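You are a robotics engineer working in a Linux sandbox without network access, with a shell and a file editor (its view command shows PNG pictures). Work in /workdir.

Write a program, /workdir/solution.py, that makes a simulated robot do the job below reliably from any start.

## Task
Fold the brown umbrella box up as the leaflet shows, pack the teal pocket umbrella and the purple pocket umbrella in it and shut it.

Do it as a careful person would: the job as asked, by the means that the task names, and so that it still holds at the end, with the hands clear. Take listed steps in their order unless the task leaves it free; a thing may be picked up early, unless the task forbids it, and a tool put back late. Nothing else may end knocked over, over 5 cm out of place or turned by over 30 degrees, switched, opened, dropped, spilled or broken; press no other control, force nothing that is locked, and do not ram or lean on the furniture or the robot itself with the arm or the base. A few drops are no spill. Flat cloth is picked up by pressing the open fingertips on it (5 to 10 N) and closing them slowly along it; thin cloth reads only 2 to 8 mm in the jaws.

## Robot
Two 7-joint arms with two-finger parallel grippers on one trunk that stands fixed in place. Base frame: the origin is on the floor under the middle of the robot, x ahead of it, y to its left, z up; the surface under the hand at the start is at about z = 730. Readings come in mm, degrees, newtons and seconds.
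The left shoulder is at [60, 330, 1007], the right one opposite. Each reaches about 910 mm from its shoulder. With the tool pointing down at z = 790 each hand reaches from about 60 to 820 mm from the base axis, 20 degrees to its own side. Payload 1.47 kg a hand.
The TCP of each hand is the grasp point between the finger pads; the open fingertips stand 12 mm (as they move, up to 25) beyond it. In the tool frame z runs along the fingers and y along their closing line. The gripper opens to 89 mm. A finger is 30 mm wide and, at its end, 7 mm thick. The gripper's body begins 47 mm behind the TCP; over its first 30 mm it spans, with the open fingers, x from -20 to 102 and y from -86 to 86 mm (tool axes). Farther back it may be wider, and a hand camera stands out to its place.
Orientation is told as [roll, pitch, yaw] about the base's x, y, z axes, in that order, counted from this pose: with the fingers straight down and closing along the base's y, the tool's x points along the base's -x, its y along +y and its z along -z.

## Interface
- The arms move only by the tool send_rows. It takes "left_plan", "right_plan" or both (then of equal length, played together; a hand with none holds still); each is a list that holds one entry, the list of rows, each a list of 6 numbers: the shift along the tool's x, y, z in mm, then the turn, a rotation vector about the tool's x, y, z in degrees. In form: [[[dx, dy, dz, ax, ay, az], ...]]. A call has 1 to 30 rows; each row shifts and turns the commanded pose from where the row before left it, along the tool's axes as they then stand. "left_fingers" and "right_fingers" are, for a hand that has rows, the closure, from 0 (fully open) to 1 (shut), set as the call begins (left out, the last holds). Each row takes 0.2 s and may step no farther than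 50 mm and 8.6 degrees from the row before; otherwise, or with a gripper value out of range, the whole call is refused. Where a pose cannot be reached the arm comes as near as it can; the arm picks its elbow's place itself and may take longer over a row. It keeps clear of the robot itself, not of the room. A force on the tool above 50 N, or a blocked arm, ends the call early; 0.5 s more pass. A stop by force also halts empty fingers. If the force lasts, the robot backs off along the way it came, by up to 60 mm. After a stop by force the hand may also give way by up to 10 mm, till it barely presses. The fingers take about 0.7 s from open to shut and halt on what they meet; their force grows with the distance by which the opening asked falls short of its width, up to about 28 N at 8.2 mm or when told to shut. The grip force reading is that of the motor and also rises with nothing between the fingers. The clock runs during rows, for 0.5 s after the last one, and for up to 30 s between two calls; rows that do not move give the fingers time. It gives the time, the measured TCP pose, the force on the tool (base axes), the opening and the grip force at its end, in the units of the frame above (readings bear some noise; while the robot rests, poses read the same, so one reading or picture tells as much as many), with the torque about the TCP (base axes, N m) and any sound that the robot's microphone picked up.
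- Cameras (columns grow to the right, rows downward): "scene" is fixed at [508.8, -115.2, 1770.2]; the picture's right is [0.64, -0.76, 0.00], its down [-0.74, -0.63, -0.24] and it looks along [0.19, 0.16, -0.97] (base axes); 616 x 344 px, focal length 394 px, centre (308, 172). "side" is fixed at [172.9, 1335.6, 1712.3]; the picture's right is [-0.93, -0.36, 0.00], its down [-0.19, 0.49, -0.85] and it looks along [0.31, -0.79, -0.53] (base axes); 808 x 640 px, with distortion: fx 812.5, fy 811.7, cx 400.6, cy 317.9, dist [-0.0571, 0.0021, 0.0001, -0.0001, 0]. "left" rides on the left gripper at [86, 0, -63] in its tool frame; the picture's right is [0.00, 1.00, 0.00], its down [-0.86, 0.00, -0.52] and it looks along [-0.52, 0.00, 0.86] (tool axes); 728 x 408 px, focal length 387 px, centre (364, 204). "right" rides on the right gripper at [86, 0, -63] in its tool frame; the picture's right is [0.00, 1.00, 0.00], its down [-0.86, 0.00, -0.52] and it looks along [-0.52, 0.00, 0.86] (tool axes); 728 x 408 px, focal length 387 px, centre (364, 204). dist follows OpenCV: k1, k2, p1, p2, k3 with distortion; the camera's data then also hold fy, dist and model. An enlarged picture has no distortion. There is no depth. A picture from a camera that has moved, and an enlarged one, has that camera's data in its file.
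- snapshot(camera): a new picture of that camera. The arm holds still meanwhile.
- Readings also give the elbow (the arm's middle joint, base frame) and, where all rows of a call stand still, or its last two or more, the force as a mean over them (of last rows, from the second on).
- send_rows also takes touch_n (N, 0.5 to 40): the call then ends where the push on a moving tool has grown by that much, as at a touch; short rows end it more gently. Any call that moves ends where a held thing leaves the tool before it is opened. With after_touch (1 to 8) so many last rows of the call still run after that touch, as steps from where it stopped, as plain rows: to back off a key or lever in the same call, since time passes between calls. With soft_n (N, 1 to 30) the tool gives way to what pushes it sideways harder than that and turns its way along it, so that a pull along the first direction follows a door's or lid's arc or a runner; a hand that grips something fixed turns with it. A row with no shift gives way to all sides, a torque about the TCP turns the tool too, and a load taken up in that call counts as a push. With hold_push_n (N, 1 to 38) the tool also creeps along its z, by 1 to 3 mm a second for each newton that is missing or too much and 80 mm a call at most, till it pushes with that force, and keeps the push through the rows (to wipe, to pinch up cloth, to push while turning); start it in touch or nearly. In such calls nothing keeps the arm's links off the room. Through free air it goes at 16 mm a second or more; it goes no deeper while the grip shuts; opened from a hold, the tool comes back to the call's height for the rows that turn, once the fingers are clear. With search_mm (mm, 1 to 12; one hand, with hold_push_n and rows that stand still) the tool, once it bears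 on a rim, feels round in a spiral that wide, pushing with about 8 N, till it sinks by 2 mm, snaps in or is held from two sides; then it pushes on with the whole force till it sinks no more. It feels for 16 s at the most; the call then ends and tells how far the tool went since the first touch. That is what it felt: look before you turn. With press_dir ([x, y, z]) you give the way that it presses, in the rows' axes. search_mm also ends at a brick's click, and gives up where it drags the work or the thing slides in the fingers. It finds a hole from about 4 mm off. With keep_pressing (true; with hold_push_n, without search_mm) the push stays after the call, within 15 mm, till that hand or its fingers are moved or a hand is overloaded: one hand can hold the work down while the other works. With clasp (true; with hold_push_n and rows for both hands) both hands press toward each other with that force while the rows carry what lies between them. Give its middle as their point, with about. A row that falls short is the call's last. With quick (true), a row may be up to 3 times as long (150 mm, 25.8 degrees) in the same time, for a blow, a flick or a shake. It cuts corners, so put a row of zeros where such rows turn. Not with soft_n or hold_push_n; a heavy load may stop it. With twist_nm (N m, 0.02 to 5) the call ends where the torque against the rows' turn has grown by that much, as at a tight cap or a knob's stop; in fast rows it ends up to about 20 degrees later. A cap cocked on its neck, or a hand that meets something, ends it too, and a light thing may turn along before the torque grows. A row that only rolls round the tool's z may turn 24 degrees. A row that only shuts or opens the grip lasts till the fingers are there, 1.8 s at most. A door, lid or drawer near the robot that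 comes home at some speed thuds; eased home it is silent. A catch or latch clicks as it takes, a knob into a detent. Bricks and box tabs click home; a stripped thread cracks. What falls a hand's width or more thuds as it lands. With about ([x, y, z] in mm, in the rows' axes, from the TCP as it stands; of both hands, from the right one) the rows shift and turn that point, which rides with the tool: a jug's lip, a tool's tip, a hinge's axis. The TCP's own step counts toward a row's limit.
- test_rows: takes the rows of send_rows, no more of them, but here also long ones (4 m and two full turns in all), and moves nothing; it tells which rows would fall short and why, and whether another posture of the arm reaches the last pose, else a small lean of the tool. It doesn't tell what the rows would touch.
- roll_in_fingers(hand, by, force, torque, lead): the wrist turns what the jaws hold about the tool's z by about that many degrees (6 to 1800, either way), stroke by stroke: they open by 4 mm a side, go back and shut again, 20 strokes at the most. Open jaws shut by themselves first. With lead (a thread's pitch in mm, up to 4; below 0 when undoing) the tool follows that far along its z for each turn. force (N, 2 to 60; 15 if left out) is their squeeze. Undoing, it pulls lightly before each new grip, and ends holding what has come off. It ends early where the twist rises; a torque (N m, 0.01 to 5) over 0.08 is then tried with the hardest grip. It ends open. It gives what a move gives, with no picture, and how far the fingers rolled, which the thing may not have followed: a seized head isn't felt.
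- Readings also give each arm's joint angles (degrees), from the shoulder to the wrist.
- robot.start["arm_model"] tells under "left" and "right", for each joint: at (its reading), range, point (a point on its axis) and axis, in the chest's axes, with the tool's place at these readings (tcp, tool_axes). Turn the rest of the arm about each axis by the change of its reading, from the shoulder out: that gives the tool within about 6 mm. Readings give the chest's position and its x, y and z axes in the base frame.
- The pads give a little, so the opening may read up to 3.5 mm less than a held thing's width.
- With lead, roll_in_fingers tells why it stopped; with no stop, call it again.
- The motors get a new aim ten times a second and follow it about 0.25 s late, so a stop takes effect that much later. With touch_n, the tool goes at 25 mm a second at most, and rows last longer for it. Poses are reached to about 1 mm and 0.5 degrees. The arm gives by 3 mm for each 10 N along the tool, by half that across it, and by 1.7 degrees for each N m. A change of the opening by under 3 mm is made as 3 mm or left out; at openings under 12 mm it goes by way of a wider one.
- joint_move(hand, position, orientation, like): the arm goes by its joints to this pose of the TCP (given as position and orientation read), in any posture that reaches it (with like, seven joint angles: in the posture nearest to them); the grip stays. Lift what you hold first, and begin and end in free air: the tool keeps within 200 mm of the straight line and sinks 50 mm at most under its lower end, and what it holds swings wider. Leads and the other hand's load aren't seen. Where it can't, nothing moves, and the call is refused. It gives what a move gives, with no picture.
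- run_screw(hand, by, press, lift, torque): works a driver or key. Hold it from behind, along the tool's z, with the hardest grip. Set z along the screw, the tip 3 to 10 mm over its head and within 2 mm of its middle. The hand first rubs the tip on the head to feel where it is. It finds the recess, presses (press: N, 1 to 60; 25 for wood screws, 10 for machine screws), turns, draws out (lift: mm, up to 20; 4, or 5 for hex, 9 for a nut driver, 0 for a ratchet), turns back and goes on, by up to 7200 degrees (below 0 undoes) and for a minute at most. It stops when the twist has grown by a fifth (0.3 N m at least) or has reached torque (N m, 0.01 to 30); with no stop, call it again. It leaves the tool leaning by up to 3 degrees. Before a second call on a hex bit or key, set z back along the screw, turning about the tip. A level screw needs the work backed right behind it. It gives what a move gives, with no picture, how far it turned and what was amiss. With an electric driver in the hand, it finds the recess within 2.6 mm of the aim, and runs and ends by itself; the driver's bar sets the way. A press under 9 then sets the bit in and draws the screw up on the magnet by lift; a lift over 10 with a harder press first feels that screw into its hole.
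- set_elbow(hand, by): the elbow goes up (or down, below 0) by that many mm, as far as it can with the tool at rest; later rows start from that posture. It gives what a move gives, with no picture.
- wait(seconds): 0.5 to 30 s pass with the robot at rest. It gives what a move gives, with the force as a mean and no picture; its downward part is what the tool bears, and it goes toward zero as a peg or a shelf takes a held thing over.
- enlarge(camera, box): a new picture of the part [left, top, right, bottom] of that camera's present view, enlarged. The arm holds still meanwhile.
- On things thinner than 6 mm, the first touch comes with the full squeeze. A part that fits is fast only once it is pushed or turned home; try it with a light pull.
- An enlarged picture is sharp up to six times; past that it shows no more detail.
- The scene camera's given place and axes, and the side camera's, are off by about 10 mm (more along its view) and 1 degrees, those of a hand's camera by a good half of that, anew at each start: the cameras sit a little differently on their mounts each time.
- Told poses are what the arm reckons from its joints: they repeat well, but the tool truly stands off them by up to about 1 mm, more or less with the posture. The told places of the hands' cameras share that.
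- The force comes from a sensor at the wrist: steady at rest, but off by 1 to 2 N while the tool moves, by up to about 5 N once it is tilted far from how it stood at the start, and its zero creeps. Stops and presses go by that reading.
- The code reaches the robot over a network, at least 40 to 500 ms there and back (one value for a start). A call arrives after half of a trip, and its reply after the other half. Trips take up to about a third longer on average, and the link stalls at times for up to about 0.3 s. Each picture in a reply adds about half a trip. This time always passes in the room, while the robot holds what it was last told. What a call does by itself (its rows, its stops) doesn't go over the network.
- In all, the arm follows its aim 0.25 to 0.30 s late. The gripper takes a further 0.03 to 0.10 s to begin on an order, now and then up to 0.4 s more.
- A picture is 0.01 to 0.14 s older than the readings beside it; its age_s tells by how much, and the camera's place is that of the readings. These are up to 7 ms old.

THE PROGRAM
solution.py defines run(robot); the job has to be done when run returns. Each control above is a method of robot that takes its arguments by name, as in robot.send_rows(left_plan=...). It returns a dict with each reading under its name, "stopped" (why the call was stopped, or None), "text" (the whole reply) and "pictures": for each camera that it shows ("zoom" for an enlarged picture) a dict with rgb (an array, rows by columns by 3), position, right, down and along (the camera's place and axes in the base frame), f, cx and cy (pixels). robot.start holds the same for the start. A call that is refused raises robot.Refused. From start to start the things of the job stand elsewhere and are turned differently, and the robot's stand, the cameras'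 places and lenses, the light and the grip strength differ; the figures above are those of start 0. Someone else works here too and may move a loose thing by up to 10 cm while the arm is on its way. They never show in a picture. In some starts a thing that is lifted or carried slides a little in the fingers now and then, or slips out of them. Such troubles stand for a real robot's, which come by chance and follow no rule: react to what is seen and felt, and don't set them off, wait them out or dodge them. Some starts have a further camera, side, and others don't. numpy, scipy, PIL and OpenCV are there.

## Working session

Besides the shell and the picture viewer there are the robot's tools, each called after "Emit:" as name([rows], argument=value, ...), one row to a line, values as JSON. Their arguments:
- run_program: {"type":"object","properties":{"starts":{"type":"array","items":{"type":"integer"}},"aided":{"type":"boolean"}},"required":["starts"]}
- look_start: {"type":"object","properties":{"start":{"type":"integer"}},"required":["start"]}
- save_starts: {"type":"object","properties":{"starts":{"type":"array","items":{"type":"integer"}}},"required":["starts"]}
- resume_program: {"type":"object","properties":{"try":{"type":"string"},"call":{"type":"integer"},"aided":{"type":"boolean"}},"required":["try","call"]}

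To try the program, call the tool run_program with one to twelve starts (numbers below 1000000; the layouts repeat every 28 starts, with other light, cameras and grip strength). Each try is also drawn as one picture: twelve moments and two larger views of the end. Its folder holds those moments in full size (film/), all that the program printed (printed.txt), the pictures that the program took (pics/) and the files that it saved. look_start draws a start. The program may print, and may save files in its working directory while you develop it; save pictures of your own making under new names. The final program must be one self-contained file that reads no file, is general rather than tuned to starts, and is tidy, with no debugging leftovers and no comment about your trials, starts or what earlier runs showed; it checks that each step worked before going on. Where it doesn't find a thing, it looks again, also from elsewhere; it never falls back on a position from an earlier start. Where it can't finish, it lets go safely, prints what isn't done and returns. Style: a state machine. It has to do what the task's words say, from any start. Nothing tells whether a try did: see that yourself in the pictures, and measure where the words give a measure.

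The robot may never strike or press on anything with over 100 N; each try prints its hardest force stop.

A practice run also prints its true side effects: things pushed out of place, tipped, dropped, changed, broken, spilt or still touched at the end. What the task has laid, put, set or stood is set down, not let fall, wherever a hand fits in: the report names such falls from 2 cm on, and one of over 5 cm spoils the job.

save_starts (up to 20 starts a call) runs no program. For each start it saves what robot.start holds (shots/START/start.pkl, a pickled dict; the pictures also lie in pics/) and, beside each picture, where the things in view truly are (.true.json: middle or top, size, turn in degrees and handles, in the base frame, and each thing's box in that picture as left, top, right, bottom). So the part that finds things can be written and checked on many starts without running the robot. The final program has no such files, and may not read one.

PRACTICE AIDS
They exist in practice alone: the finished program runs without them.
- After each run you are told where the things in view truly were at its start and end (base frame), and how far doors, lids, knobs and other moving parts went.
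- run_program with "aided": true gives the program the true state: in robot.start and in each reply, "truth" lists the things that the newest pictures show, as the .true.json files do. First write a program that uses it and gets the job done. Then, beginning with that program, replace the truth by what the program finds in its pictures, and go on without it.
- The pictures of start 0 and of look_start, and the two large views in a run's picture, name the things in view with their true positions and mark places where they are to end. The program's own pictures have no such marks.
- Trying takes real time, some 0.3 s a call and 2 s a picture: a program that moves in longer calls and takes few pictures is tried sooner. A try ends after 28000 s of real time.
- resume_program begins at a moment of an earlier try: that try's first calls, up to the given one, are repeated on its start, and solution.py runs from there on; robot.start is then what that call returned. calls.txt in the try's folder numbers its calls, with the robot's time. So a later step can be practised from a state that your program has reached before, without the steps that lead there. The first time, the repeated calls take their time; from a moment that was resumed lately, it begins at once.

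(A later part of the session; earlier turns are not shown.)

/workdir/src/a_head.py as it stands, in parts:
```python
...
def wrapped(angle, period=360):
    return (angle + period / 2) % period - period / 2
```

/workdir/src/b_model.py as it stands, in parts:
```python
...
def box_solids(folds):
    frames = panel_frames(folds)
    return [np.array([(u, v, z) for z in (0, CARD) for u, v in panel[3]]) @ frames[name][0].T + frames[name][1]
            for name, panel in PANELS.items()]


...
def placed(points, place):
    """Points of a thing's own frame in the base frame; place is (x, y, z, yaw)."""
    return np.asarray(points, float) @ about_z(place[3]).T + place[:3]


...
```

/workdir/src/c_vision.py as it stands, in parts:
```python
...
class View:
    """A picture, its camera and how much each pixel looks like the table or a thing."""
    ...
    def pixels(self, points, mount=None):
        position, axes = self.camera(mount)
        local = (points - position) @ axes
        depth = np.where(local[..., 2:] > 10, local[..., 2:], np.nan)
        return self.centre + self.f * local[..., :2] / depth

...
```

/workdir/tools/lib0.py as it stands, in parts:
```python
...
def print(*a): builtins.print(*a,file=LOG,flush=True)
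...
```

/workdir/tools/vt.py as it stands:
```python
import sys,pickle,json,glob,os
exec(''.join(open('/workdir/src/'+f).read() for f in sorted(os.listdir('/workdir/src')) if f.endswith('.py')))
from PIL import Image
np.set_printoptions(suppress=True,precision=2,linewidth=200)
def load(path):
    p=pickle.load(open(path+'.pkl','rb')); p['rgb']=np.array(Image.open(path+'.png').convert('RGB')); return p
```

Emit:
run_program(starts=[6,0,11,21,14,3], aided=true)

```text
start 6: the program ran to its end; ended at 21 s after 17 calls; force stops 0; side effects: none; picture: runs/031_start6/film.png
truly, at the start (base frame, mm): brown umbrella box middle [475.0, 56.0, 731.0], turned -90.0 degrees; teal pocket umbrella middle [526.0, 321.0, 744.0], turned -71.0 degrees; brown umbrella box inside top [476.0, 56.0, 733.0], turned -90.0 degrees; purple pocket umbrella middle [518.0, -217.0, 744.0], turned -91.0 degrees; brown umbrella box right side middle [474.0, -67.0, 731.0], turned to 0.0 degrees (shut 90.0, open 0.0); brown umbrella box right front ear middle [384.0, -66.0, 731.0], turned to -0.0 degrees (shut 90.0, open 0.0); brown umbrella box left front ear middle [385.0, 180.0, 731.0], turned to -0.0 degrees (shut 90.0, open 0.0); brown umbrella box right back ear middle [561.0, -67.0, 731.0], turned to 0.0 degrees (shut 90.0, open 0.0); brown umbrella box left side middle [475.0, 180.0, 731.0], turned to 0.0 degrees (shut 90.0, open 0.0); brown umbrella box front wall middle [386.0, 57.0, 731.0], turned to -0.0 degrees (shut 90.0, open 0.0); brown umbrella box left back ear middle [563.0, 179.0, 731.0], turned to 0.0 degrees (shut 90.0, open 0.0); brown umbrella box wall top middle [361.0, 57.0, 731.0], turned to -0.0 degrees (shut 90.0, open 0.0); brown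 umbrella box inner wall middle [337.0, 57.0, 731.0], turned to 0.0 degrees (shut 90.0, open 0.0); brown umbrella box right lid wing middle [648.0, -58.0, 731.0], turned to 0.0 degrees (shut 90.0, open 0.0); brown umbrella box back wall middle [563.0, 56.0, 731.0], turned to -0.0 degrees (shut 90.0, open 0.0); brown umbrella box left lid wing middle [649.0, 168.0, 731.0], turned to 0.0 degrees (shut 90.0, open 0.0)
truly, at the end (base frame, mm): brown umbrella box middle [475.0, 56.0, 731.0], turned -90.0 degrees; teal pocket umbrella middle [526.0, 321.0, 744.0], turned -71.0 degrees; brown umbrella box inside top [476.0, 56.0, 733.0], turned -90.0 degrees; purple pocket umbrella middle [518.0, -217.0, 744.0], turned -91.0 degrees; brown umbrella box left side middle [475.0, 180.0, 731.0], turned to 0.0 degrees (shut 90.0, open 0.0); brown umbrella box right side middle [474.0, -67.0, 731.0], turned to 0.0 degrees (shut 90.0, open 0.0); brown umbrella box right back ear middle [561.0, -67.0, 731.0], turned to 0.0 degrees (shut 90.0, open 0.0); brown umbrella box left back ear middle [563.0, 179.0, 731.0], turned to 0.0 degrees (shut 90.0, open 0.0); brown umbrella box left front ear middle [385.0, 180.0, 731.0], turned to -0.0 degrees (shut 90.0, open 0.0); brown umbrella box right front ear middle [384.0, -66.0, 731.0], turned to -0.0 degrees (shut 90.0, open 0.0); brown umbrella box back wall middle [563.0, 56.0, 731.0], turned to -0.0 degrees (shut 90.0, open 0.0); brown umbrella box right lid wing middle [648.0, -58.0, 731.0], turned to 0.0 degrees (shut 90.0, open 0.0); brown umbrella box left lid wing middle [649.0, 168.0, 731.0], turned to 0.0 degrees (shut 90.0, open 0.0); brown umbrella box front wall middle [386.0, 57.0, 731.0], turned to -0.0 degrees (shut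 90.0, open 0.0); brown umbrella box wall top middle [361.0, 57.0, 731.0], turned to -0.0 degrees (shut 90.0, open 0.0); brown umbrella box lid middle [646.0, 56.0, 731.0], turned to -0.0 degrees (shut 90.0, open 0.0)
truly, parts that move: brown umbrella box right side turns from 90 (shut) to 0 (open) degrees: 0 at the start, 0 to 0 on the way, 0 at the end; brown umbrella box right front ear turns from 90 (shut) to 0 (open) degrees: -0 at the start, -0 to -0 on the way, -0 at the end; brown umbrella box left front ear turns from 90 (shut) to 0 (open) degrees: -0 at the start, -0 to -0 on the way, -0 at the end; brown umbrella box right back ear turns from 90 (shut) to 0 (open) degrees: 0 at the start, 0 to 0 on the way, 0 at the end; brown umbrella box left side turns from 90 (shut) to 0 (open) degrees: 0 at the start, 0 to 0 on the way, 0 at the end; brown umbrella box front wall turns from 90 (shut) to 0 (open) degrees: -0 at the start, -0 to -0 on the way, -0 at the end; brown umbrella box left back ear turns from 90 (shut) to 0 (open) degrees: 0 at the start, 0 to 0 on the way, 0 at the end; brown umbrella box wall top turns from 90 (shut) to 0 (open) degrees: -0 at the start, -0 to -0 on the way, -0 at the end
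Not done: survey (the blank was not seen clearly).

start 0: the program ran to its end; ended at 311 s after 139 calls; force stops 0; side effects: umbrella box is still touched; umbrella box right side is still touched; picture: runs/031_start0/film.png
truly, at the start (base frame, mm): brown umbrella box middle [607.0, -7.0, 731.0], turned -61.0 degrees; teal pocket umbrella middle [596.0, 279.0, 744.0], turned -105.0 degrees; brown umbrella box inside top [608.0, -6.0, 733.0], turned -61.0 degrees; purple pocket umbrella middle [606.0, -276.0, 744.0], turned -72.0 degrees; brown umbrella box inner wall middle [487.0, -74.0, 731.0], turned to 0.0 degrees (shut 90.0, open 0.0); brown umbrella box wall top middle [508.0, -62.0, 731.0], turned to -0.0 degrees (shut 90.0, open 0.0); brown umbrella box left front ear middle [468.0, 57.0, 731.0], turned to -0.0 degrees (shut 90.0, open 0.0); brown umbrella box left side middle [546.0, 101.0, 731.0], turned to 0.0 degrees (shut 90.0, open 0.0); brown umbrella box front wall middle [530.0, -50.0, 731.0], turned to -0.0 degrees (shut 90.0, open 0.0); brown umbrella box right front ear middle [588.0, -158.0, 731.0], turned to -0.0 degrees (shut 90.0, open 0.0); brown umbrella box left back ear middle [623.0, 143.0, 731.0], turned to 0.0 degrees (shut 90.0, open 0.0); brown umbrella box right side middle [667.0, -114.0, 731.0], turned to 0.0 degrees (shut 90.0, open 0.0); brown umbrella box left lid wing middle [703.0, 177.0, 731.0], turned to 0.0 degrees (shut 90.0, open 0.0); brown umbrella box back wall middle [684.0, 37.0, 731.0], turned to -0.0 degrees (shut 90.0, open 0.0); brown umbrella box right back ear middle [743.0, -71.0, 731.0], turned to 0.0 degrees (shut 90.0, open 0.0); brown umbrella box lid middle [756.0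, 77.0, 731.0], turned to -0.0 degrees (shut 90.0, open 0.0)
truly, at the end (base frame, mm): brown umbrella box middle [501.0, 5.0, 731.0], turned -91.0 degrees; teal pocket umbrella middle [596.0, 279.0, 744.0], turned -105.0 degrees; brown umbrella box inside top [503.0, 5.0, 733.0], turned -91.0 degrees; purple pocket umbrella middle [606.0, -276.0, 744.0], turned -72.0 degrees; brown umbrella box right side middle [500.0, -96.0, 753.0], turned to 89.3 degrees (shut 90.0, open 0.0); brown umbrella box right back ear middle [564.0, -73.0, 753.0], turned to 88.7 degrees (shut 90.0, open 0.0); brown umbrella box inner wall middle [430.0, 6.0, 779.0], turned to 52.1 degrees (shut 90.0, open 0.0); brown umbrella box wall top middle [409.0, 6.0, 768.0], turned to 56.8 degrees (shut 90.0, open 0.0); brown umbrella box front wall middle [421.0, 6.0, 748.0], turned to 51.3 degrees (shut 90.0, open 0.0); brown umbrella box right front ear middle [435.0, -69.0, 753.0], turned to 86.5 degrees (shut 90.0, open 0.0); brown umbrella box left front ear middle [435.0, 83.0, 756.0], turned to 82.6 degrees (shut 90.0, open 0.0); brown umbrella box back wall middle [589.0, 4.0, 732.0], turned to 0.3 degrees (shut 90.0, open 0.0); brown umbrella box left side middle [502.0, 109.0, 753.0], turned to 84.3 degrees (shut 90.0, open 0.0); brown umbrella box right lid wing middle [674.0, -110.0, 732.0], turned to 1.1 degrees (shut 90.0, open 0.0); brown umbrella box left back ear middle [565.0, 84.0, 755.0], turned to 90.3 degrees (shut 90.0, open 0.0); brown umbrella box lid middle [672.0, 3.0, 732.0], turned to -0.3 degrees (shut 90.0, open 0.0)
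truly, parts that move: brown umbrella box inner wall turns from 90 (shut) to 0 (open) degrees: 0 at the start, 0 to 92.9 on the way, 52.1 at the end; brown umbrella box wall top turns from 90 (shut) to 0 (open) degrees: -0 at the start, -0 to 97.9 on the way, 56.8 at the end; brown umbrella box left front ear turns from 90 (shut) to 0 (open) degrees: -0 at the start, -18.9 to 136.4 on the way, 82.6 at the end; brown umbrella box left side turns from 90 (shut) to 0 (open) degrees: 0 at the start, 0 to 142.8 on the way, 84.3 at the end; brown umbrella box front wall turns from 90 (shut) to 0 (open) degrees: -0 at the start, -0 to 90.4 on the way, 51.3 at the end; brown umbrella box right front ear turns from 90 (shut) to 0 (open) degrees: -0 at the start, -17.9 to 134.2 on the way, 86.5 at the end; brown umbrella box left back ear turns from 90 (shut) to 0 (open) degrees: 0 at the start, -18.9 to 155.7 on the way, 90.3 at the end; brown umbrella box right side turns from 90 (shut) to 0 (open) degrees: 0 at the start, 0 to 142.3 on the way, 89.3 at the end
Not done: front (a pose is out of reach).
+ 20 - self.where(hand)[2])
    ~~~~~~~~~^^^^^^^^^^^^^^^^^^^^^^^^^^^^^^^^^^^^^^^^
  File "solution.py", line 528, in lift
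    self.move(hand, [shifted(self.aim[hand], UP * height)] * 2)
    ~~~~~~~~~^^^^^^^^^^^^^^^^^^^^^^^^^^^^^^^^^^^^^^^^^^^^^^^^^^
  File "solution.py", line 516, in move
    return self.move_both({hand: path}, None if gap is None else {hand: gap}, **options)
           ~~~~~~~~~~~~~~^^^^^^^^^^^^^^^^^^^^^^^^^^^^^^^^^^^^^^^^^^^^^^^^^^^^^^^^^^^^^^^
  File "solution.py", line 507, in move_both
    raise Trouble('a pose is out of reach')
<run_path>.Trouble: a pose is out of reach

start 11: the program ran to its end; ended at 10 s after 7 calls; force stops 0; side effects: none; picture: runs/031_start11/film.png
truly, at the start (base frame, mm): brown umbrella box middle [572.0, -109.0, 731.0], turned -85.0 degrees; teal pocket umbrella middle [573.0, 170.0, 744.0], turned -119.0 degrees; brown umbrella box inside top [574.0, -109.0, 733.0], turned -85.0 degrees; purple pocket umbrella middle [567.0, -362.0, 744.0], turned -100.0 degrees; brown umbrella box right front ear middle [493.0, -240.0, 731.0], turned to -0.0 degrees (shut 90.0, open 0.0); brown umbrella box inner wall middle [435.0, -122.0, 731.0], turned to 0.0 degrees (shut 90.0, open 0.0); brown umbrella box wall top middle [459.0, -120.0, 731.0], turned to -0.0 degrees (shut 90.0, open 0.0); brown umbrella box right side middle [583.0, -232.0, 731.0], turned to 0.0 degrees (shut 90.0, open 0.0); brown umbrella box front wall middle [484.0, -117.0, 731.0], turned to -0.0 degrees (shut 90.0, open 0.0); brown umbrella box right back ear middle [670.0, -224.0, 731.0], turned to 0.0 degrees (shut 90.0, open 0.0); brown umbrella box left front ear middle [471.0, 5.0, 731.0], turned to -0.0 degrees (shut 90.0, open 0.0); brown umbrella box back wall middle [660.0, -101.0, 731.0], turned to -0.0 degrees (shut 90.0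, open 0.0)
truly, at the end (base frame, mm): brown umbrella box middle [572.0, -109.0, 731.0], turned -85.0 degrees; teal pocket umbrella middle [573.0, 170.0, 744.0], turned -119.0 degrees; brown umbrella box inside top [574.0, -109.0, 733.0], turned -85.0 degrees; purple pocket umbrella middle [567.0, -362.0, 744.0], turned -100.0 degrees; brown umbrella box left front ear middle [471.0, 5.0, 731.0], turned to -0.0 degrees (shut 90.0, open 0.0); brown umbrella box left side middle [561.0, 13.0, 731.0], turned to 0.0 degrees (shut 90.0, open 0.0); brown umbrella box left back ear middle [648.0, 21.0, 731.0], turned to 0.0 degrees (shut 90.0, open 0.0); brown umbrella box right front ear middle [493.0, -240.0, 731.0], turned to -0.0 degrees (shut 90.0, open 0.0); brown umbrella box front wall middle [484.0, -117.0, 731.0], turned to -0.0 degrees (shut 90.0, open 0.0); brown umbrella box wall top middle [459.0, -120.0, 731.0], turned to -0.0 degrees (shut 90.0, open 0.0); brown umbrella box inner wall middle [435.0, -122.0, 731.0], turned to 0.0 degrees (shut 90.0, open 0.0); brown umbrella box right side middle [583.0, -232.0, 731.0], turned to 0.0 degrees (shut 90.0, open 0.0); brown umbrella box back wall middle [660.0, -101.0, 731.0], turned to -0.0 degrees (shut 90.0, open 0.0); brown umbrella box left lid wing middle [735.0, 19.0, 731.0], turned to 0.0 degrees (shut 90.0, open 0.0); brown umbrella box right back ear middle [670.0, -224.0, 731.0], turned to 0.0 degrees (shut 90.0, open 0.0); brown umbrella box lid middle [742.0, -94.0, 731.0], turned to -0.0 degrees (shut 90.0, open 0.0)
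truly, parts that move: brown umbrella box right front ear turns from 90 (shut) to 0 (open) degrees: -0 at the start, -0 to -0 on the way, -0 at the end; brown umbrella box inner wall turns from 90 (shut) to 0 (open) degrees: 0 at the start, 0 to 0 on the way, 0 at the end; brown umbrella box wall top turns from 90 (shut) to 0 (open) degrees: -0 at the start, -0 to -0 on the way, -0 at the end; brown umbrella box right side turns from 90 (shut) to 0 (open) degrees: 0 at the start, 0 to 0 on the way, 0 at the end; brown umbrella box front wall turns from 90 (shut) to 0 (open) degrees: -0 at the start, -0 to -0 on the way, -0 at the end; brown umbrella box right back ear turns from 90 (shut) to 0 (open) degrees: 0 at the start, 0 to 0 on the way, 0 at the end; brown umbrella box left front ear turns from 90 (shut) to 0 (open) degrees: -0 at the start, -0 to -0 on the way, -0 at the end; brown umbrella box back wall turns from 90 (shut) to 0 (open) degrees: -0 at the start, -0 to -0 on the way, -0 at the end
Not done: survey (a pose is out of reach).
+ 20 - self.where(hand)[2])
    ~~~~~~~~~^^^^^^^^^^^^^^^^^^^^^^^^^^^^^^^^^^^^^^^^
  File "solution.py", line 528, in lift
    self.move(hand, [shifted(self.aim[hand], UP * height)] * 2)
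    ~~~~~~~~~^^^^^^^^^^^^^^^^^^^^^^^^^^^^^^^^^^^^^^^^^^^^^^^^^^
  File "solution.py", line 516, in move
    return self.move_both({hand: path}, None if gap is None else {hand: gap}, **options)
           ~~~~~~~~~~~~~~^^^^^^^^^^^^^^^^^^^^^^^^^^^^^^^^^^^^^^^^^^^^^^^^^^^^^^^^^^^^^^^
  File "solution.py", line 507, in move_both
    raise Trouble('a pose is out of reach')
<run_path>.Trouble: a pose is out of reach

start 21: the program ran to its end; ended at 10 s after 7 calls; force stops 0; side effects: none; picture: runs/031_start21/film.png
truly, at the start (base frame, mm): brown umbrella box middle [598.0, -4.0, 731.0], turned -65.0 degrees; teal pocket umbrella middle [607.0, 290.0, 744.0], turned -116.0 degrees; brown umbrella box inside top [599.0, -3.0, 733.0], turned -65.0 degrees; purple pocket umbrella middle [612.0, -245.0, 744.0], turned -116.0 degrees; brown umbrella box right front ear middle [569.0, -154.0, 731.0], turned to -0.0 degrees (shut 90.0, open 0.0); brown umbrella box inner wall middle [473.0, -63.0, 731.0], turned to 0.0 degrees (shut 90.0, open 0.0); brown umbrella box wall top middle [495.0, -53.0, 731.0], turned to -0.0 degrees (shut 90.0, open 0.0); brown umbrella box front wall middle [518.0, -42.0, 731.0], turned to -0.0 degrees (shut 90.0, open 0.0); brown umbrella box right side middle [650.0, -115.0, 731.0], turned to 0.0 degrees (shut 90.0, open 0.0); brown umbrella box left front ear middle [463.0, 68.0, 731.0], turned to -0.0 degrees (shut 90.0, open 0.0); brown umbrella box right back ear middle [729.0, -78.0, 731.0], turned to 0.0 degrees (shut 90.0, open 0.0); brown umbrella box back wall middle [677.0, 34.0, 731.0], turned to -0.0 degrees (shut 90.0, open 0.0); brown umbrella box left side middle [545.0, 107.0, 731.0], turned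 to 0.0 degrees (shut 90.0, open 0.0)
truly, at the end (base frame, mm): brown umbrella box middle [598.0, -4.0, 731.0], turned -65.0 degrees; teal pocket umbrella middle [607.0, 290.0, 744.0], turned -116.0 degrees; brown umbrella box inside top [599.0, -3.0, 733.0], turned -65.0 degrees; purple pocket umbrella middle [612.0, -245.0, 744.0], turned -116.0 degrees; brown umbrella box left side middle [545.0, 107.0, 731.0], turned to 0.0 degrees (shut 90.0, open 0.0); brown umbrella box left back ear middle [624.0, 144.0, 731.0], turned to 0.0 degrees (shut 90.0, open 0.0); brown umbrella box left front ear middle [463.0, 68.0, 731.0], turned to -0.0 degrees (shut 90.0, open 0.0); brown umbrella box right front ear middle [569.0, -154.0, 731.0], turned to -0.0 degrees (shut 90.0, open 0.0); brown umbrella box left lid wing middle [707.0, 172.0, 731.0], turned to 0.0 degrees (shut 90.0, open 0.0); brown umbrella box right side middle [650.0, -115.0, 731.0], turned to 0.0 degrees (shut 90.0, open 0.0); brown umbrella box back wall middle [677.0, 34.0, 731.0], turned to -0.0 degrees (shut 90.0, open 0.0); brown umbrella box inner wall middle [473.0, -63.0, 731.0], turned to 0.0 degrees (shut 90.0, open 0.0); brown umbrella box wall top middle [495.0, -53.0, 731.0], turned to -0.0 degrees (shut 90.0, open 0.0); brown umbrella box front wall middle [518.0, -42.0, 731.0], turned to -0.0 degrees (shut 90.0, open 0.0); brown umbrella box lid middle [752.0, 69.0, 731.0], turned to -0.0 degrees (shut 90.0, open 0.0); brown umbrella box right back ear middle [729.0, -78.0, 731.0], turned to 0.0 degrees (shut 90.0, open 0.0)
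truly, parts that move: brown umbrella box right front ear turns from 90 (shut) to 0 (open) degrees: -0 at the start, -0 to -0 on the way, -0 at the end; brown umbrella box inner wall turns from 90 (shut) to 0 (open) degrees: 0 at the start, 0 to 0 on the way, 0 at the end; brown umbrella box wall top turns from 90 (shut) to 0 (open) degrees: -0 at the start, -0 to -0 on the way, -0 at the end; brown umbrella box front wall turns from 90 (shut) to 0 (open) degrees: -0 at the start, -0 to -0 on the way, -0 at the end; brown umbrella box right side turns from 90 (shut) to 0 (open) degrees: 0 at the start, 0 to 0 on the way, 0 at the end; brown umbrella box left front ear turns from 90 (shut) to 0 (open) degrees: -0 at the start, -0 to -0 on the way, -0 at the end; brown umbrella box right back ear turns from 90 (shut) to 0 (open) degrees: 0 at the start, 0 to 0 on the way, 0 at the end; brown umbrella box back wall turns from 90 (shut) to 0 (open) degrees: -0 at the start, -0 to -0 on the way, -0 at the end
Not done: survey (a pose is out of reach).
+ 20 - self.where(hand)[2])
    ~~~~~~~~~^^^^^^^^^^^^^^^^^^^^^^^^^^^^^^^^^^^^^^^^
  File "solution.py", line 528, in lift
    self.move(hand, [shifted(self.aim[hand], UP * height)] * 2)
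    ~~~~~~~~~^^^^^^^^^^^^^^^^^^^^^^^^^^^^^^^^^^^^^^^^^^^^^^^^^^
  File "solution.py", line 516, in move
    return self.move_both({hand: path}, None if gap is None else {hand: gap}, **options)
           ~~~~~~~~~~~~~~^^^^^^^^^^^^^^^^^^^^^^^^^^^^^^^^^^^^^^^^^^^^^^^^^^^^^^^^^^^^^^^
  File "solution.py", line 507, in move_both
    raise Trouble('a pose is out of reach')
<run_path>.Trouble: a pose is out of reach

start 14: the program ran to its end; ended at 576 s after 253 calls; force stops 0; side effects: teal umbrella is still touched; picture: runs/031_start14/film.png
truly, at the start (base frame, mm): brown umbrella box middle [481.0, 25.0, 731.0], turned -77.0 degrees; teal pocket umbrella middle [488.0, 273.0, 744.0], turned -85.0 degrees; brown umbrella box inside top [483.0, 25.0, 733.0], turned -77.0 degrees; purple pocket umbrella middle [517.0, -242.0, 744.0], turned -83.0 degrees; brown umbrella box left lid wing middle [626.0, 174.0, 731.0], turned to 0.0 degrees (shut 90.0, open 0.0); brown umbrella box left back ear middle [539.0, 164.0, 731.0], turned to 0.0 degrees (shut 90.0, open 0.0); brown umbrella box right back ear middle [594.0, -75.0, 731.0], turned to 0.0 degrees (shut 90.0, open 0.0); brown umbrella box right side middle [509.0, -95.0, 731.0], turned to 0.0 degrees (shut 90.0, open 0.0); brown umbrella box left side middle [454.0, 145.0, 731.0], turned to 0.0 degrees (shut 90.0, open 0.0); brown umbrella box lid middle [648.0, 63.0, 731.0], turned to -0.0 degrees (shut 90.0, open 0.0); brown umbrella box right lid wing middle [676.0, -46.0, 731.0], turned to 0.0 degrees (shut 90.0, open 0.0); brown umbrella box lid flap middle [725.0, 81.0, 731.0], turned to 0.0 degrees (shut 90.0, open 0.0); brown umbrella box back wall middle [567.0, 45.0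, 731.0], turned to -0.0 degrees (shut 90.0, open 0.0); brown umbrella box right front ear middle [421.0, -115.0, 731.0], turned to -0.0 degrees (shut 90.0, open 0.0); brown umbrella box left front ear middle [366.0, 125.0, 731.0], turned to -0.0 degrees (shut 90.0, open 0.0); box leaflet middle [906.0, 23.0, 863.0], turned -86.0 degrees
truly, at the end (base frame, mm): brown umbrella box middle [418.0, -102.0, 731.0], turned 0.0 degrees; teal pocket umbrella middle [434.0, -74.0, 830.0], turned -89.0 degrees; purple pocket umbrella middle [517.0, -242.0, 744.0], turned -83.0 degrees; brown umbrella box lid middle [417.0, 35.0, 809.0], turned to 5.6 degrees (shut 90.0, open 0.0); brown umbrella box back wall middle [418.0, -20.0, 747.0], turned to 44.5 degrees (shut 90.0, open 0.0); brown umbrella box wall top middle [419.0, -166.0, 775.0], turned to 86.8 degrees (shut 90.0, open 0.0); brown umbrella box left back ear middle [341.0, -39.0, 753.0], turned to 89.6 degrees (shut 90.0, open 0.0); brown umbrella box inner wall middle [419.0, -162.0, 754.0], turned to 92.2 degrees (shut 90.0, open 0.0); brown umbrella box right back ear middle [495.0, -38.0, 753.0], turned to 90.2 degrees (shut 90.0, open 0.0); brown umbrella box front wall middle [419.0, -169.0, 753.0], turned to 89.3 degrees (shut 90.0, open 0.0); brown umbrella box lid flap middle [417.0, 61.0, 868.0], turned to 87.5 degrees (shut 90.0, open 0.0); brown umbrella box left lid wing middle [319.0, 24.0, 821.0], turned to 83.8 degrees (shut 90.0, open 0.0); brown umbrella box left side middle [317.0, -103.0, 753.0], turned to 88.9 degrees (shut 90.0, open 0.0); brown umbrella box right lid wing middle [516.0, 25.0, 821.0], turned to 83.2 degrees (shut 90.0, open 0.0); brown umbrella box right side middle [520.0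, -101.0, 753.0], turned to 89.3 degrees (shut 90.0, open 0.0); brown umbrella box left front ear middle [344.0, -166.0, 753.0], turned to 89.5 degrees (shut 90.0, open 0.0)
truly, parts that move: brown umbrella box left lid wing turns from 90 (shut) to 0 (open) degrees: 0 at the start, 0 to 142.7 on the way, 83.8 at the end; brown umbrella box left back ear turns from 90 (shut) to 0 (open) degrees: 0 at the start, -14.4 to 154 on the way, 89.6 at the end; brown umbrella box right back ear turns from 90 (shut) to 0 (open) degrees: 0 at the start, -12.5 to 155.1 on the way, 90.2 at the end; brown umbrella box right side turns from 90 (shut) to 0 (open) degrees: 0 at the start, 0 to 140.4 on the way, 89.3 at the end; brown umbrella box left side turns from 90 (shut) to 0 (open) degrees: 0 at the start, 0 to 141.2 on the way, 88.9 at the end; brown umbrella box lid turns from 90 (shut) to 0 (open) degrees: -0 at the start, -0.2 to 17.5 on the way, 5.6 at the end; brown umbrella box right lid wing turns from 90 (shut) to 0 (open) degrees: 0 at the start, 0 to 144.4 on the way, 83.2 at the end; brown umbrella box lid flap turns from 90 (shut) to 0 (open) degrees: 0 at the start, 0 to 147.1 on the way, 87.5 at the end
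Not done: pack (a finger met something on its way down).

start 3: the program ran to its end; ended at 369 s after 161 calls; force stops 0; side effects: none; picture: runs/031_start3/film.png
truly, at the start (base frame, mm): brown umbrella box middle [583.0, -110.0, 731.0], turned -54.0 degrees; teal pocket umbrella middle [597.0, 174.0, 744.0], turned -89.0 degrees; brown umbrella box inside top [584.0, -109.0, 733.0], turned -54.0 degrees; purple pocket umbrella middle [608.0, -343.0, 744.0], turned -53.0 degrees; brown umbrella box left side middle [511.0, -10.0, 731.0], turned to 0.0 degrees (shut 90.0, open 0.0); brown umbrella box left back ear middle [583.0, 41.0, 731.0], turned to 0.0 degrees (shut 90.0, open 0.0); brown umbrella box inner wall middle [471.0, -190.0, 731.0], turned to 0.0 degrees (shut 90.0, open 0.0); brown umbrella box wall top middle [491.0, -176.0, 731.0], turned to -0.0 degrees (shut 90.0, open 0.0); brown umbrella box front wall middle [511.0, -161.0, 731.0], turned to -0.0 degrees (shut 90.0, open 0.0); brown umbrella box left front ear middle [438.0, -62.0, 731.0], turned to -0.0 degrees (shut 90.0, open 0.0); brown umbrella box right front ear middle [581.0, -262.0, 731.0], turned to -0.0 degrees (shut 90.0, open 0.0); brown umbrella box left lid wing middle [659.0, 83.0, 731.0], turned to 0.0 degrees (shut 90.0, open 0.0); brown umbrella box right side middle [655.0, -210.0, 731.0], turned to 0.0 degrees (shut 90.0, open 0.0); brown umbrella box back wall middle [655.0, -59.0, 731.0], turned to -0.0 degrees (shut 90.0, open 0.0); brown umbrella box lid middle [722.0, -10.0, 731.0], turned to -0.0 degrees (shut 90.0, open 0.0); brown umbrella box right back ear middle [726.0, -159.0, 731.0], turned to 0.0 degrees (shut 90.0, open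 0.0)
truly, at the end (base frame, mm): brown umbrella box middle [501.0, -44.0, 731.0], turned -89.0 degrees; teal pocket umbrella middle [597.0, 174.0, 744.0], turned -89.0 degrees; brown umbrella box inside top [503.0, -44.0, 733.0], turned -89.0 degrees; purple pocket umbrella middle [608.0, -343.0, 744.0], turned -53.0 degrees; brown umbrella box right side middle [504.0, -148.0, 753.0], turned to 84.4 degrees (shut 90.0, open 0.0); brown umbrella box left side middle [499.0, 60.0, 753.0], turned to 82.8 degrees (shut 90.0, open 0.0); brown umbrella box left back ear middle [562.0, 37.0, 756.0], turned to 89.7 degrees (shut 90.0, open 0.0); brown umbrella box right back ear middle [567.0, -122.0, 755.0], turned to 88.9 degrees (shut 90.0, open 0.0); brown umbrella box right front ear middle [437.0, -123.0, 755.0], turned to 82.6 degrees (shut 90.0, open 0.0); brown umbrella box left front ear middle [432.0, 32.0, 756.0], turned to 81.3 degrees (shut 90.0, open 0.0); brown umbrella box inner wall middle [428.0, -46.0, 782.0], turned to 43.4 degrees (shut 90.0, open 0.0); brown umbrella box left lid wing middle [672.0, 73.0, 732.0], turned to 0.0 degrees (shut 90.0, open 0.0); brown umbrella box right lid wing middle [678.0, -153.0, 732.0], turned to 0.1 degrees (shut 90.0, open 0.0); brown umbrella box back wall middle [589.0, -42.0, 732.0], turned to 0.0 degrees (shut 90.0, open 0.0); brown umbrella box wall top middle [409.0, -47.0, 768.0], turned to 56.8 degrees (shut 90.0, open 0.0); brown umbrella box front wall middle [421.0, -46.0, 748.0], turned to 50.8 degrees (shut 90.0, open 0.0)
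truly, parts that move: brown umbrella box left side turns from 90 (shut) to 0 (open) degrees: 0 at the start, 0 to 139.6 on the way, 82.8 at the end; brown umbrella box left back ear turns from 90 (shut) to 0 (open) degrees: 0 at the start, -10.9 to 154.3 on the way, 89.7 at the end; brown umbrella box inner wall turns from 90 (shut) to 0 (open) degrees: 0 at the start, 0 to 77.9 on the way, 43.4 at the end; brown umbrella box wall top turns from 90 (shut) to 0 (open) degrees: -0 at the start, -0 to 97.5 on the way, 56.8 at the end; brown umbrella box front wall turns from 90 (shut) to 0 (open) degrees: -0 at the start, -0 to 90.6 on the way, 50.8 at the end; brown umbrella box left front ear turns from 90 (shut) to 0 (open) degrees: -0 at the start, -10.9 to 133.4 on the way, 81.3 at the end; brown umbrella box right front ear turns from 90 (shut) to 0 (open) degrees: -0 at the start, -20.2 to 133.4 on the way, 82.6 at the end; brown umbrella box left lid wing turns from 90 (shut) to 0 (open) degrees: 0 at the start, 0 to 0 on the way, 0 at the end
Not done: wings (the box was not found).
```

```bash
cd /workdir && for s in 6 11 21; do grep -E "calib|reach|TROUBLE" runs/031_start$s/log.txt | cut -c1-330 | head -3; done; echo; grep -E "calib|fit|====|TROUBLE|->" runs/031_start14/log.txt | cut -c1-200 | sed 's/ lfe=.* rfe=[0-9]*(..)//' | cut -c1-150; sed -n '/==== pack/,$p' runs/031_start14/log.txt | tail -14 | cut -c1-170
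```

```text
   calib 472.8,55.5,729.9,-0.7,0.8,-3.0,-10.6,-0.1,0.3,0.4,2.2,-1.6,-10.1,-0.5,-0.5,0.5 err -2.2,-0.6/-0.7 sd 0.2,0.2,1.0 ag 0.96,0.92,1.00,1.00,0.53,1.00,0.97,0.98
   #4 t7 L -59.6,206.9,255.5 F-0.2,0.2,0.2 g89 R -93.3,-192.1,255.3 F0.8,0.0,-0.2 g89 [left hand out of reach, : row 3 (row 3: joint 7 at its end (1 is at the shoulder); short by 6.0 mm and 8.0 degrees)] 
   #6 t10 L -60.9,206.9,191.8 F-0.2,0.1,0.0 g40 [left hand out of reach, : row 2 (row 2: joint 7 at its end (1 is at the shoulder); short by 23.0 mm and 1.0 degrees)] 
TROUBLE in let_go a pose is out of reach
   #4 t7 L 30.3,209.1,254.8 F-0.3,-0.2,0.2 g89 R -145.0,-150.9,254.7 F-0.4,0.4,0.0 g89 [left hand out of reach, : row 5 (row 5: joint 7 at its end (1 is at the shoulder); short by 6.0 mm and 8.0 degrees)] 
   #6 t9 L 29.3,209.2,203.3 F0.1,-0.2,0.0 g40 [left hand out of reach, : row 2 (row 2: joint 7 at its end (1 is at the shoulder); short by 34.0 mm and 0.0 degrees)] 
TROUBLE in let_go a pose is out of reach

==== survey call 0 t0 cpu1 edge None
   calib 479.5,24.2,730.3,13.1,-0.5,-2.2,17.8,-0.4,0.4,-0.2,-0.7,-0.4,6.6,-0.5,-0.2,-0.4 err -1.6,-0.4/0.1 sd 0.2,0.2,1.0 ag 0.97,0.92,1.00,0.99,0.94,
==== first_side call 12 t19 cpu4 edge [297.   0.]
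   fit 479.6,24.2,730.3,13.1 err -1.6,-0.4/0.1 sure sd 0.2,0.2,0.1 ag 1.00,0.97 
   fit 479.5,24.2,730.3,13.1 err -1.6,-0.4/0.1 sure sd 0.2,0.1,0.1 ag 1.00,0.97 
   fit 480.8,23.5,730.3,13.1 err -1.2,-0.2/0.1 sure sd 0.3,0.2,0.1 ag 0.99 
   -> True
==== to_edge call 35 t67 cpu5 edge [297.   0.]
   fit 480.3,25.0,730.3,13.0 err -1.9,-0.6/0.0 sure sd 0.2,0.1,0.1 ag 1.00,0.99 rs=85(+2)
==== second_side call 44 t87 cpu6 edge [297.   0.]
   fit 416.4,-1.8,730.3,0.3 err -1.6,-0.8/0.3 sure sd 0.2,0.2,0.1 ag 0.96,0.99 rs=84(+1)
   fit 416.8,-1.7,730.3,0.3 err -1.2,-0.7/0.3 sure sd 0.3,0.2,0.1 ag 0.97 rs=85(+2)
   -> True
==== ears call 64 t131 cpu6 edge [297.   0.]
   fit 416.0,-3.8,730.3,0.4 err -2.0,-0.8/0.4 sure sd 0.3,0.2,0.1 ag 0.99,0.99 ls=86(+2) rs=85(+2)
   fit 416.2,-3.7,730.3,0.4 err -1.8,-0.7/0.4 sure sd 0.3,0.2,0.1 ag 0.98 ls=83(-0) rs=85(+2)
   fit 414.8,-4.1,730.3,0.5 err -2.3,-1.1/0.5 sure sd 0.2,0.2,0.1 ag 1.00,0.99 ls=86(+2) lfe=76(-0) lbe=89(-1) rs=85(+2)
   fit 415.5,-4.2,730.3,0.5 err -1.5,-0.2/0.5 sure sd 0.3,0.2,0.1 ag 0.99 ls=87(+3) lfe=75(-1) lbe=89(-0) rs=83(+0)
==== front call 104 t239 cpu8 edge [297.   0.]
   fit 414.4,-3.1,730.3,0.5 err -1.6,-0.1/0.5 sure sd 0.2,0.2,0.1 ag 0.99,0.99 ls=87(+3) rbe=91(+1)
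   fit 415.8,-4.1,730.3,0.5 err -1.2,-0.1/0.5 sure sd 0.3,0.2,0.1 ag 0.99 ls=88(+4) rbe=92(+2)
   fit 418.3,-1.5,730.3,0.7 err -1.7,-0.5/-0.3 sure sd 0.3,0.2,0.1 ag 0.98 fw=53(+2) wt=59(+2) iw=35(+1) ls=89(+5) rbe=92(+1)
==== wings call 138 t325 cpu9 edge [297.   0.]
   fit 417.6,-0.9,730.3,0.8 err -2.5,-0.9/-0.2 sure sd 0.2,0.2,0.1 ag 1.00,0.99 lbe=89(-1) rbe=92(+1)
   fit 418.4,-0.5,730.3,0.7 err -2.6,-0.5/-0.3 sure sd 0.2,0.2,0.1 ag 0.99 lbe=89(-1) rbe=91(+0)
   -> True
   fit 419.1,-1.0,730.3,0.6 err -1.9,0.1/-0.4 sure sd 0.1,0.2,0.1 ag 0.99,1.00 lbe=89(-1) lwg=86(+2) rbe=91(+1)
   fit 420.6,-1.8,730.3,0.7 err -1.4,-0.8/0.7 sure sd 0.2,0.2,0.1 ag 1.00 lbe=89(-1) lwg=87(+3) rbe=91(+1)
   -> True
==== turn call 178 t413 cpu10 edge [297.   0.]
   -> [468.2 272.9 730.3 185.4] err 19.7,-1.8/-179.6
   -> [ 497.7 -244.8  730.3  187.4] err 19.5,0.2/-179.6
   fit 419.6,-1.3,730.3,0.8 err -1.4,-0.3/-0.2 sure sd 0.2,0.2,0.1 ag 1.00,0.99 lbe=88(-1) lwg=87(+3) rbe=91(+1) rwg=84(+1)
   fit 419.7,-1.1,730.3,0.8 err -1.3,-0.1/-0.2 sure sd 0.2,0.2,0.1 ag 1.00,1.00 lbe=88(-1) lwg=87(+3) rbe=92(+1) rwg=85(+1)
==== flap call 194 t444 cpu11 edge [297.   0.]
   fit 414.0,-100.3,730.3,90.0 err -0.3,1.0/0.0 sure sd 0.3,0.1,0.1 ag 1.00,1.00 lbe=89(-0) lwg=86(+2) rbe=92(+2) rwg=84(+1)
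   fit 414.3,-100.0,730.3,89.9 err -0.0,1.7/-0.1 sure sd 0.6,0.3,0.2 ag 1.00 lbe=89(-0) lwg=86(+2) rbe=92(+2) rwg=84(+1)
   -> True
==== back_wall call 215 t492 cpu12 edge [297.   0.]
   fit 416.1,-102.4,730.3,90.6 err -0.4,0.9/0.6 sure sd 0.3,0.2,0.1 ag 1.00,1.00 f=89(+1) lbe=89(-1) lwg=86(+2) rbe=91(+1) rwg=84(+1)
   fit 415.2,-102.8,730.3,90.4 err -0.8,1.8/0.4 sure sd 0.4,0.2,0.2 ag 1.00 f=89(+2) lbe=89(-1) lwg=86(+2) rbe=91(+1) rwg=84(+0)
==== pack call 237 t547 cpu12 edge [297.   0.]
   fit 415.4,-102.2,730.3,90.6 err -0.2,1.6/0.6 sure sd 0.3,0.2,0.2 ag 1.00,1.00 bw=44(-1) lid=7(+1) f=90(+3) lbe=89(-1) lwg=85(+2) rbe=91(+1) rwg=85(
   -> [468.3 272.9 730.3 185.3] err 19.6,-1.7/-179.7
   #244 t560 L 374.8,-56.5,14.2 F-0.3,0.6,0.6 g70 
   #245 t562 L 374.6,-56.5,9.7 F-0.2,0.5,0.7 g46 teal=488,275,744/5/0
   #246 t567 L 27.8,0.2,65.8 F-0.1,0.7,-1.4 g46 R -232.4,1.4,176.9 F-0.2,0.1,0.2 g89 teal=434,-74,800/1/0
   #247 pic left teal=434,-73,800/1/0
   #248 t570 L 28.1,-0.2,51.4 F0.5,0.9,-0.4 g46 STOP touch bw=44 box=418,-102,731/90/0 teal=435,-74,786/1/0
get_clear()
let_go(left 40)
   #249 t571 L 28.1,0.1,51.2 F0.0,0.6,-1.0 g46 
   #250 t572 L 28.4,0.6,95.8 F-0.3,0.6,-1.8 g46 teal=434,-74,830/1/0
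let_go(right 40)
   #251 t574 R -232.2,1.6,165.1 F-0.4,0.0,0.2 g40 
   #252 t576 R -232.1,1.6,95.7 F-0.4,0.0,0.4 g40 
   #253 pic scene bw=44 f=88 fw=89 iw=92 lbe=90 lfe=90 ls=89 lwg=84 lid=6 rbe=90 rfe=90 rs=89 rwg=83 wt=87 box=418,-102,731/90/0 teal=434,-74,830/1/0 purple=517,-242,744/
END t576
```

```bash
cd /workdir && sed -n '/^lock_front/,$p' runs/031_start0/log.txt | cut -c1-300 | head -22; echo; sed -n '/^roll_front/,/==== wings/p' runs/031_start3/log.txt | cut -c1-170
```

```text
lock_front(left)
   #124 t283 L -92.3,10.8,83.0 F0.9,0.6,0.4 g46 
   #125 t289 L -54.1,9.9,19.1 F3.7,-0.1,1.8 g47 fw=77 iw=42 lfe=88 ls=88 rfe=89 wt=72 box=502,4,731/-1/0
   #126 t291 L -55.3,10.1,18.0 F-3.3,2.9,12.0 g46 fw=76 iw=57 wt=61
   #127 t292 L -54.9,10.1,13.7 F-0.6,2.6,10.2 g45 fw=77 iw=66 wt=58
   #128 t294 L -55.7,9.5,9.2 F7.4,-1.3,0.2 g43 fw=79 iw=82 lfe=89 ls=89 wt=48 box=501,4,731/0/0
   #129 t295 L -57.5,9.2,9.1 F9.9,-3.5,-0.2 g43 iw=83 wt=47 box=499,4,731/0/0
   #130 t296 L -57.9,9.2,9.1 F9.6,-3.0,-0.2 g42 iw=85 wt=46
   #131 t299 L -58.7,9.6,8.3 F9.7,-3.2,-0.1 g41 R 23.7,-101.8,2.7 F-4.0,1.1,20.7 g3 fw=80 iw=93 wt=39 box=498,5,732/1/0
   #132 t302 L -59.9,9.8,8.4 F-0.8,0.5,0.0 g43 fw=75 iw=53 lfe=87 ls=85 rfe=88 wt=45 box=500,5,731/0/0
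   #133 t303 L -62.3,10.0,77.2 F0.1,0.1,0.0 g40 STOP left fw=51 iw=41 lfe=83 ls=84 rfe=86 rwg=1 box=501,6,731/-1/0
   #134 t304 L -62.6,10.1,79.3 F1.2,0.5,0.1 g40 box=501,5,731/-1/0
   #135 t306 L -62.1,11.0,57.8 F0.8,0.0,0.9 g0 fw=48 iw=52 lfe=82 wt=57
   #136 t308 L -57.5,9.7,47.3 F-0.1,0.3,2.5 g0 STOP touch fw=53 iw=62 lfe=88 ls=90 rfe=88 rs=90 wt=60
   #137 t309 L -58.2,9.7,83.3 F1.0,-0.2,-0.1 g0 [left hand out of reach, : row 1 (row 1: the arm would meet the other arm; short by 7.0 mm and 0.0 degrees)] fw=51 iw=52 lfe=83 ls=84 rfe=87 rs=89 wt=57
TROUBLE in lock_front a pose is out of reach
get_clear()
let_go(left)
   #138 t310 L -57.1,9.5,84.3 F0.5,-0.2,0.0 g0 [left hand out of reach, : row 1 (row 1: the arm would meet the other arm; short by 11.0 mm and 0.0 degrees)] rfe=86
TROUBLE in let_go a pose is out of reach
Traceback (most recent call last):
  File "solution.py", line 1105, in work

roll_front(left)
   #115 t268 L -178.7,26.1,34.6 F-0.7,-0.3,-0.4 g0 
   #116 t271 L -175.6,25.3,-16.1 F-0.3,-0.5,-0.1 g0 box=500,-49,731/1/0
   #117 t278 L -78.5,25.1,73.0 F-1.6,-0.6,-0.2 g0 fw=80 iw=6 lfe=87 ls=78 rfe=89 wt=13 box=503,-48,731/1/0
   #118 t285 L -27.3,23.2,34.3 F0.5,-1.4,5.3 g0 fw=91 iw=47 lfe=94 ls=88 rfe=90 wt=78 box=505,-47,731/0/0
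   #119 t289 L -36.5,24.4,17.2 F6.6,-0.7,8.9 g0 fw=88 iw=60 lfe=90 ls=90 wt=98 box=503,-46,731/1/0
   #120 t295 L -37.3,24.0,16.7 F6.0,-0.7,8.5 g0 R 24.8,-100.3,3.0 F-0.2,0.2,20.6 g3 wt=97 box=502,-45,731/1/0
   #121 t298 L -25.0,25.3,89.3 F-0.2,-0.3,-0.1 g0 fw=51 iw=33 lfe=81 ls=83 rfe=87 wt=57 box=502,-46,731/1/0
   #122 t300 L 30.4,135.9,176.4 F-0.0,-0.4,-0.4 g89 
check_box(left 15)
   #123 pic left 
   fit 500.8,-45.4,730.1,1.7 err -1.2,0.7/0.7 sure sd 0.3,0.3,0.1 ag 1.00 fw=54(+3) wt=60(+3) iw=35(+2) ls=87(+4) lfe=78(-4) lbe=89(-1) rs=93(+3) rfe=75(-12) rbe=90(+1)
lock_front(left)
   #124 t304 L -92.3,10.9,83.9 F-0.0,-0.3,-0.2 g46 box=502,-45,731/1/0
   #125 t311 L -53.8,10.4,20.1 F0.6,-0.0,2.8 g46 fw=85 iw=52 lfe=89 ls=90 rfe=89 wt=81
   #126 t312 L -52.9,10.8,13.7 F1.0,0.2,2.4 g34 fw=87 iw=55 ls=89 wt=88 box=502,-46,731/1/0
   #127 t314 L -55.3,9.8,10.8 F0.1,1.7,3.6 g26 fw=89 iw=57 lfe=90 ls=90 rfe=90 wt=96
   #128 t316 L -57.1,9.8,10.4 F-0.0,2.0,5.2 g22 fw=88 iw=64 wt=95
   #129 t317 L -57.9,9.6,10.4 F5.0,-0.4,1.7 g21 iw=72 ls=89 wt=89 box=502,-46,731/2/0
   #130 t319 L -58.2,9.6,10.4 F4.1,0.7,3.7 g20 iw=73 box=501,-46,731/2/0
   #131 t322 L -58.9,9.3,10.3 F3.8,0.5,3.8 g20 R 24.5,-103.0,2.9 F-0.7,-0.3,20.6 g3 iw=78 wt=86
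   #132 t324 L -58.1,8.9,12.4 F0.8,-0.5,1.3 g40 fw=87 iw=64 lfe=89 rfe=89 wt=83
   #133 t326 L -61.7,11.1,78.2 F0.1,-0.2,-0.4 g40 fw=51 iw=43 lfe=81 ls=83 rfe=87 wt=57
   #134 t328 L -61.7,10.4,56.7 F-0.1,0.1,0.0 g0 fw=52 iw=45 wt=60
   #135 t331 L -57.3,9.9,45.9 F-0.6,0.1,1.9 g0 STOP touch fw=54 iw=56 lfe=88 ls=90 rfe=88 wt=65
   #136 t332 L -57.3,10.5,90.4 F-0.2,-0.1,-0.3 g0 fw=51 iw=43 lfe=81 ls=83 rfe=87 wt=57
let_go(right 30)
   #137 t334 R 24.3,-105.3,-0.8 F0.6,-0.8,16.1 g32 rfe=83 rs=84 box=501,-44,731/2/0
   #138 t336 R 20.9,-106.5,86.9 F0.2,-0.3,0.1 g30 box=501,-44,731/1/0
==== wings call 138 t336 cpu8 edge [399.    0.5]
```

```bash
cd /workdir && cat >> tools/vt.py <<'E'
def pics(run):
    P=pickle.load(open(f'/workdir/runs/{run}/pics.pkl','rb'))
    for p in P: p['file']='/workdir/runs/%s/p%03d_%s.png'%(run,p['n'],p['camera'])
    return P
def vw(p,mount=None): return View({**p['picture'],'rgb':np.array(Image.open(p['file']).convert('RGB'))},p['mount'].copy() if mount is None else mount)
def tplace(p,name='box'): t=p['truth'][name]; return np.array([*t['centre'][:2],730,wrapped(t['yaw']+90.)])
def overlay(v,p,place,folds):
    im=np.array(Image.open(p['file']).convert('RGB'))
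    for s in box_solids(folds):
        q=v.pixels(placed(s,place))
        if np.isfinite(q).all(): cv2.polylines(im,[cv2.convexHull(np.round(q*8).astype(np.int32))],True,(255,0,255),1,cv2.LINE_AA,3)
    return im
E
python3 - <<'E'
exec(open('/workdir/tools/vt.py').read())
o=[]
for i in range(28):
    s=pickle.load(open(f'shots/{i}/start.pkl','rb')); o.append('%d:%d/%d'%(i,s['left_joint angles'][6],s['right_joint angles'][6]))
print(' '.join(o))
for i in (11,14,21): s=pickle.load(open(f'shots/{i}/start.pkl','rb')); print(s['left_joint angles'],s['right_joint angles'],s['left_position'])
P=pics('031_start6')[:8]; x=[472.8,55.5,729.9,-0.7]; m=np.array([2.2,-1.6,-10.1,-0.5,-0.5,0.5])
a=overlay(vw(P[1],m),P[1],np.array(x),{})
Q=[p for p in pics('031_start14') if 'find_umbrella' in p['stack']]
v=vw(P[1],m); b=np.dstack([v.card,v.table,v.card*0]).astype(np.uint8)*255
Image.fromarray(np.vstack([np.hstack([a,b]),np.hstack([np.array(Image.open(q['file'])) for q in Q[:2]])])).resize((1200,672)).save('view/a.png')
E
```

```text
0:-154/-142 1:-154/-139 2:-150/-138 3:-151/-132 4:-139/-132 5:-153/135 6:-154/-141 7:-155/-138 8:-157/-149 9:-155/-139 10:-145/-150 11:143/-137 12:-153/-139 13:-164/-139 14:-160/-157 15:-153/-139 16:-152/-139 17:-147/-146 18:-150/-149 19:-146/-145 20:-152/-157 21:134/-141 22:-154/-138 23:-150/-137 24:-149/-148 25:-145/-140 26:-145/-138 27:-148/-140
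[-5.7, 9.4, -29.0, 104.2, 4.9, 67.6, 143.8] [85.5, -47.5, -52.6, 120.4, -35.8, 92.5, -137.7] [494.6, 608.5, 982.7]
[-31.2, 23.3, 47.1, 94.6, -18.0, 70.0, -160.1] [-30.7, 23.3, 49.7, 94.4, -18.6, 71.0, -157.3] [613.3, 253.2, 967.1]
[-52.8, -15.1, 8.3, 123.4, 2.3, 71.6, 134.4] [90.4, -33.3, -63.1, 120.6, -30.1, 77.8, -141.3] [349.6, 606.5, 1022.0]
```

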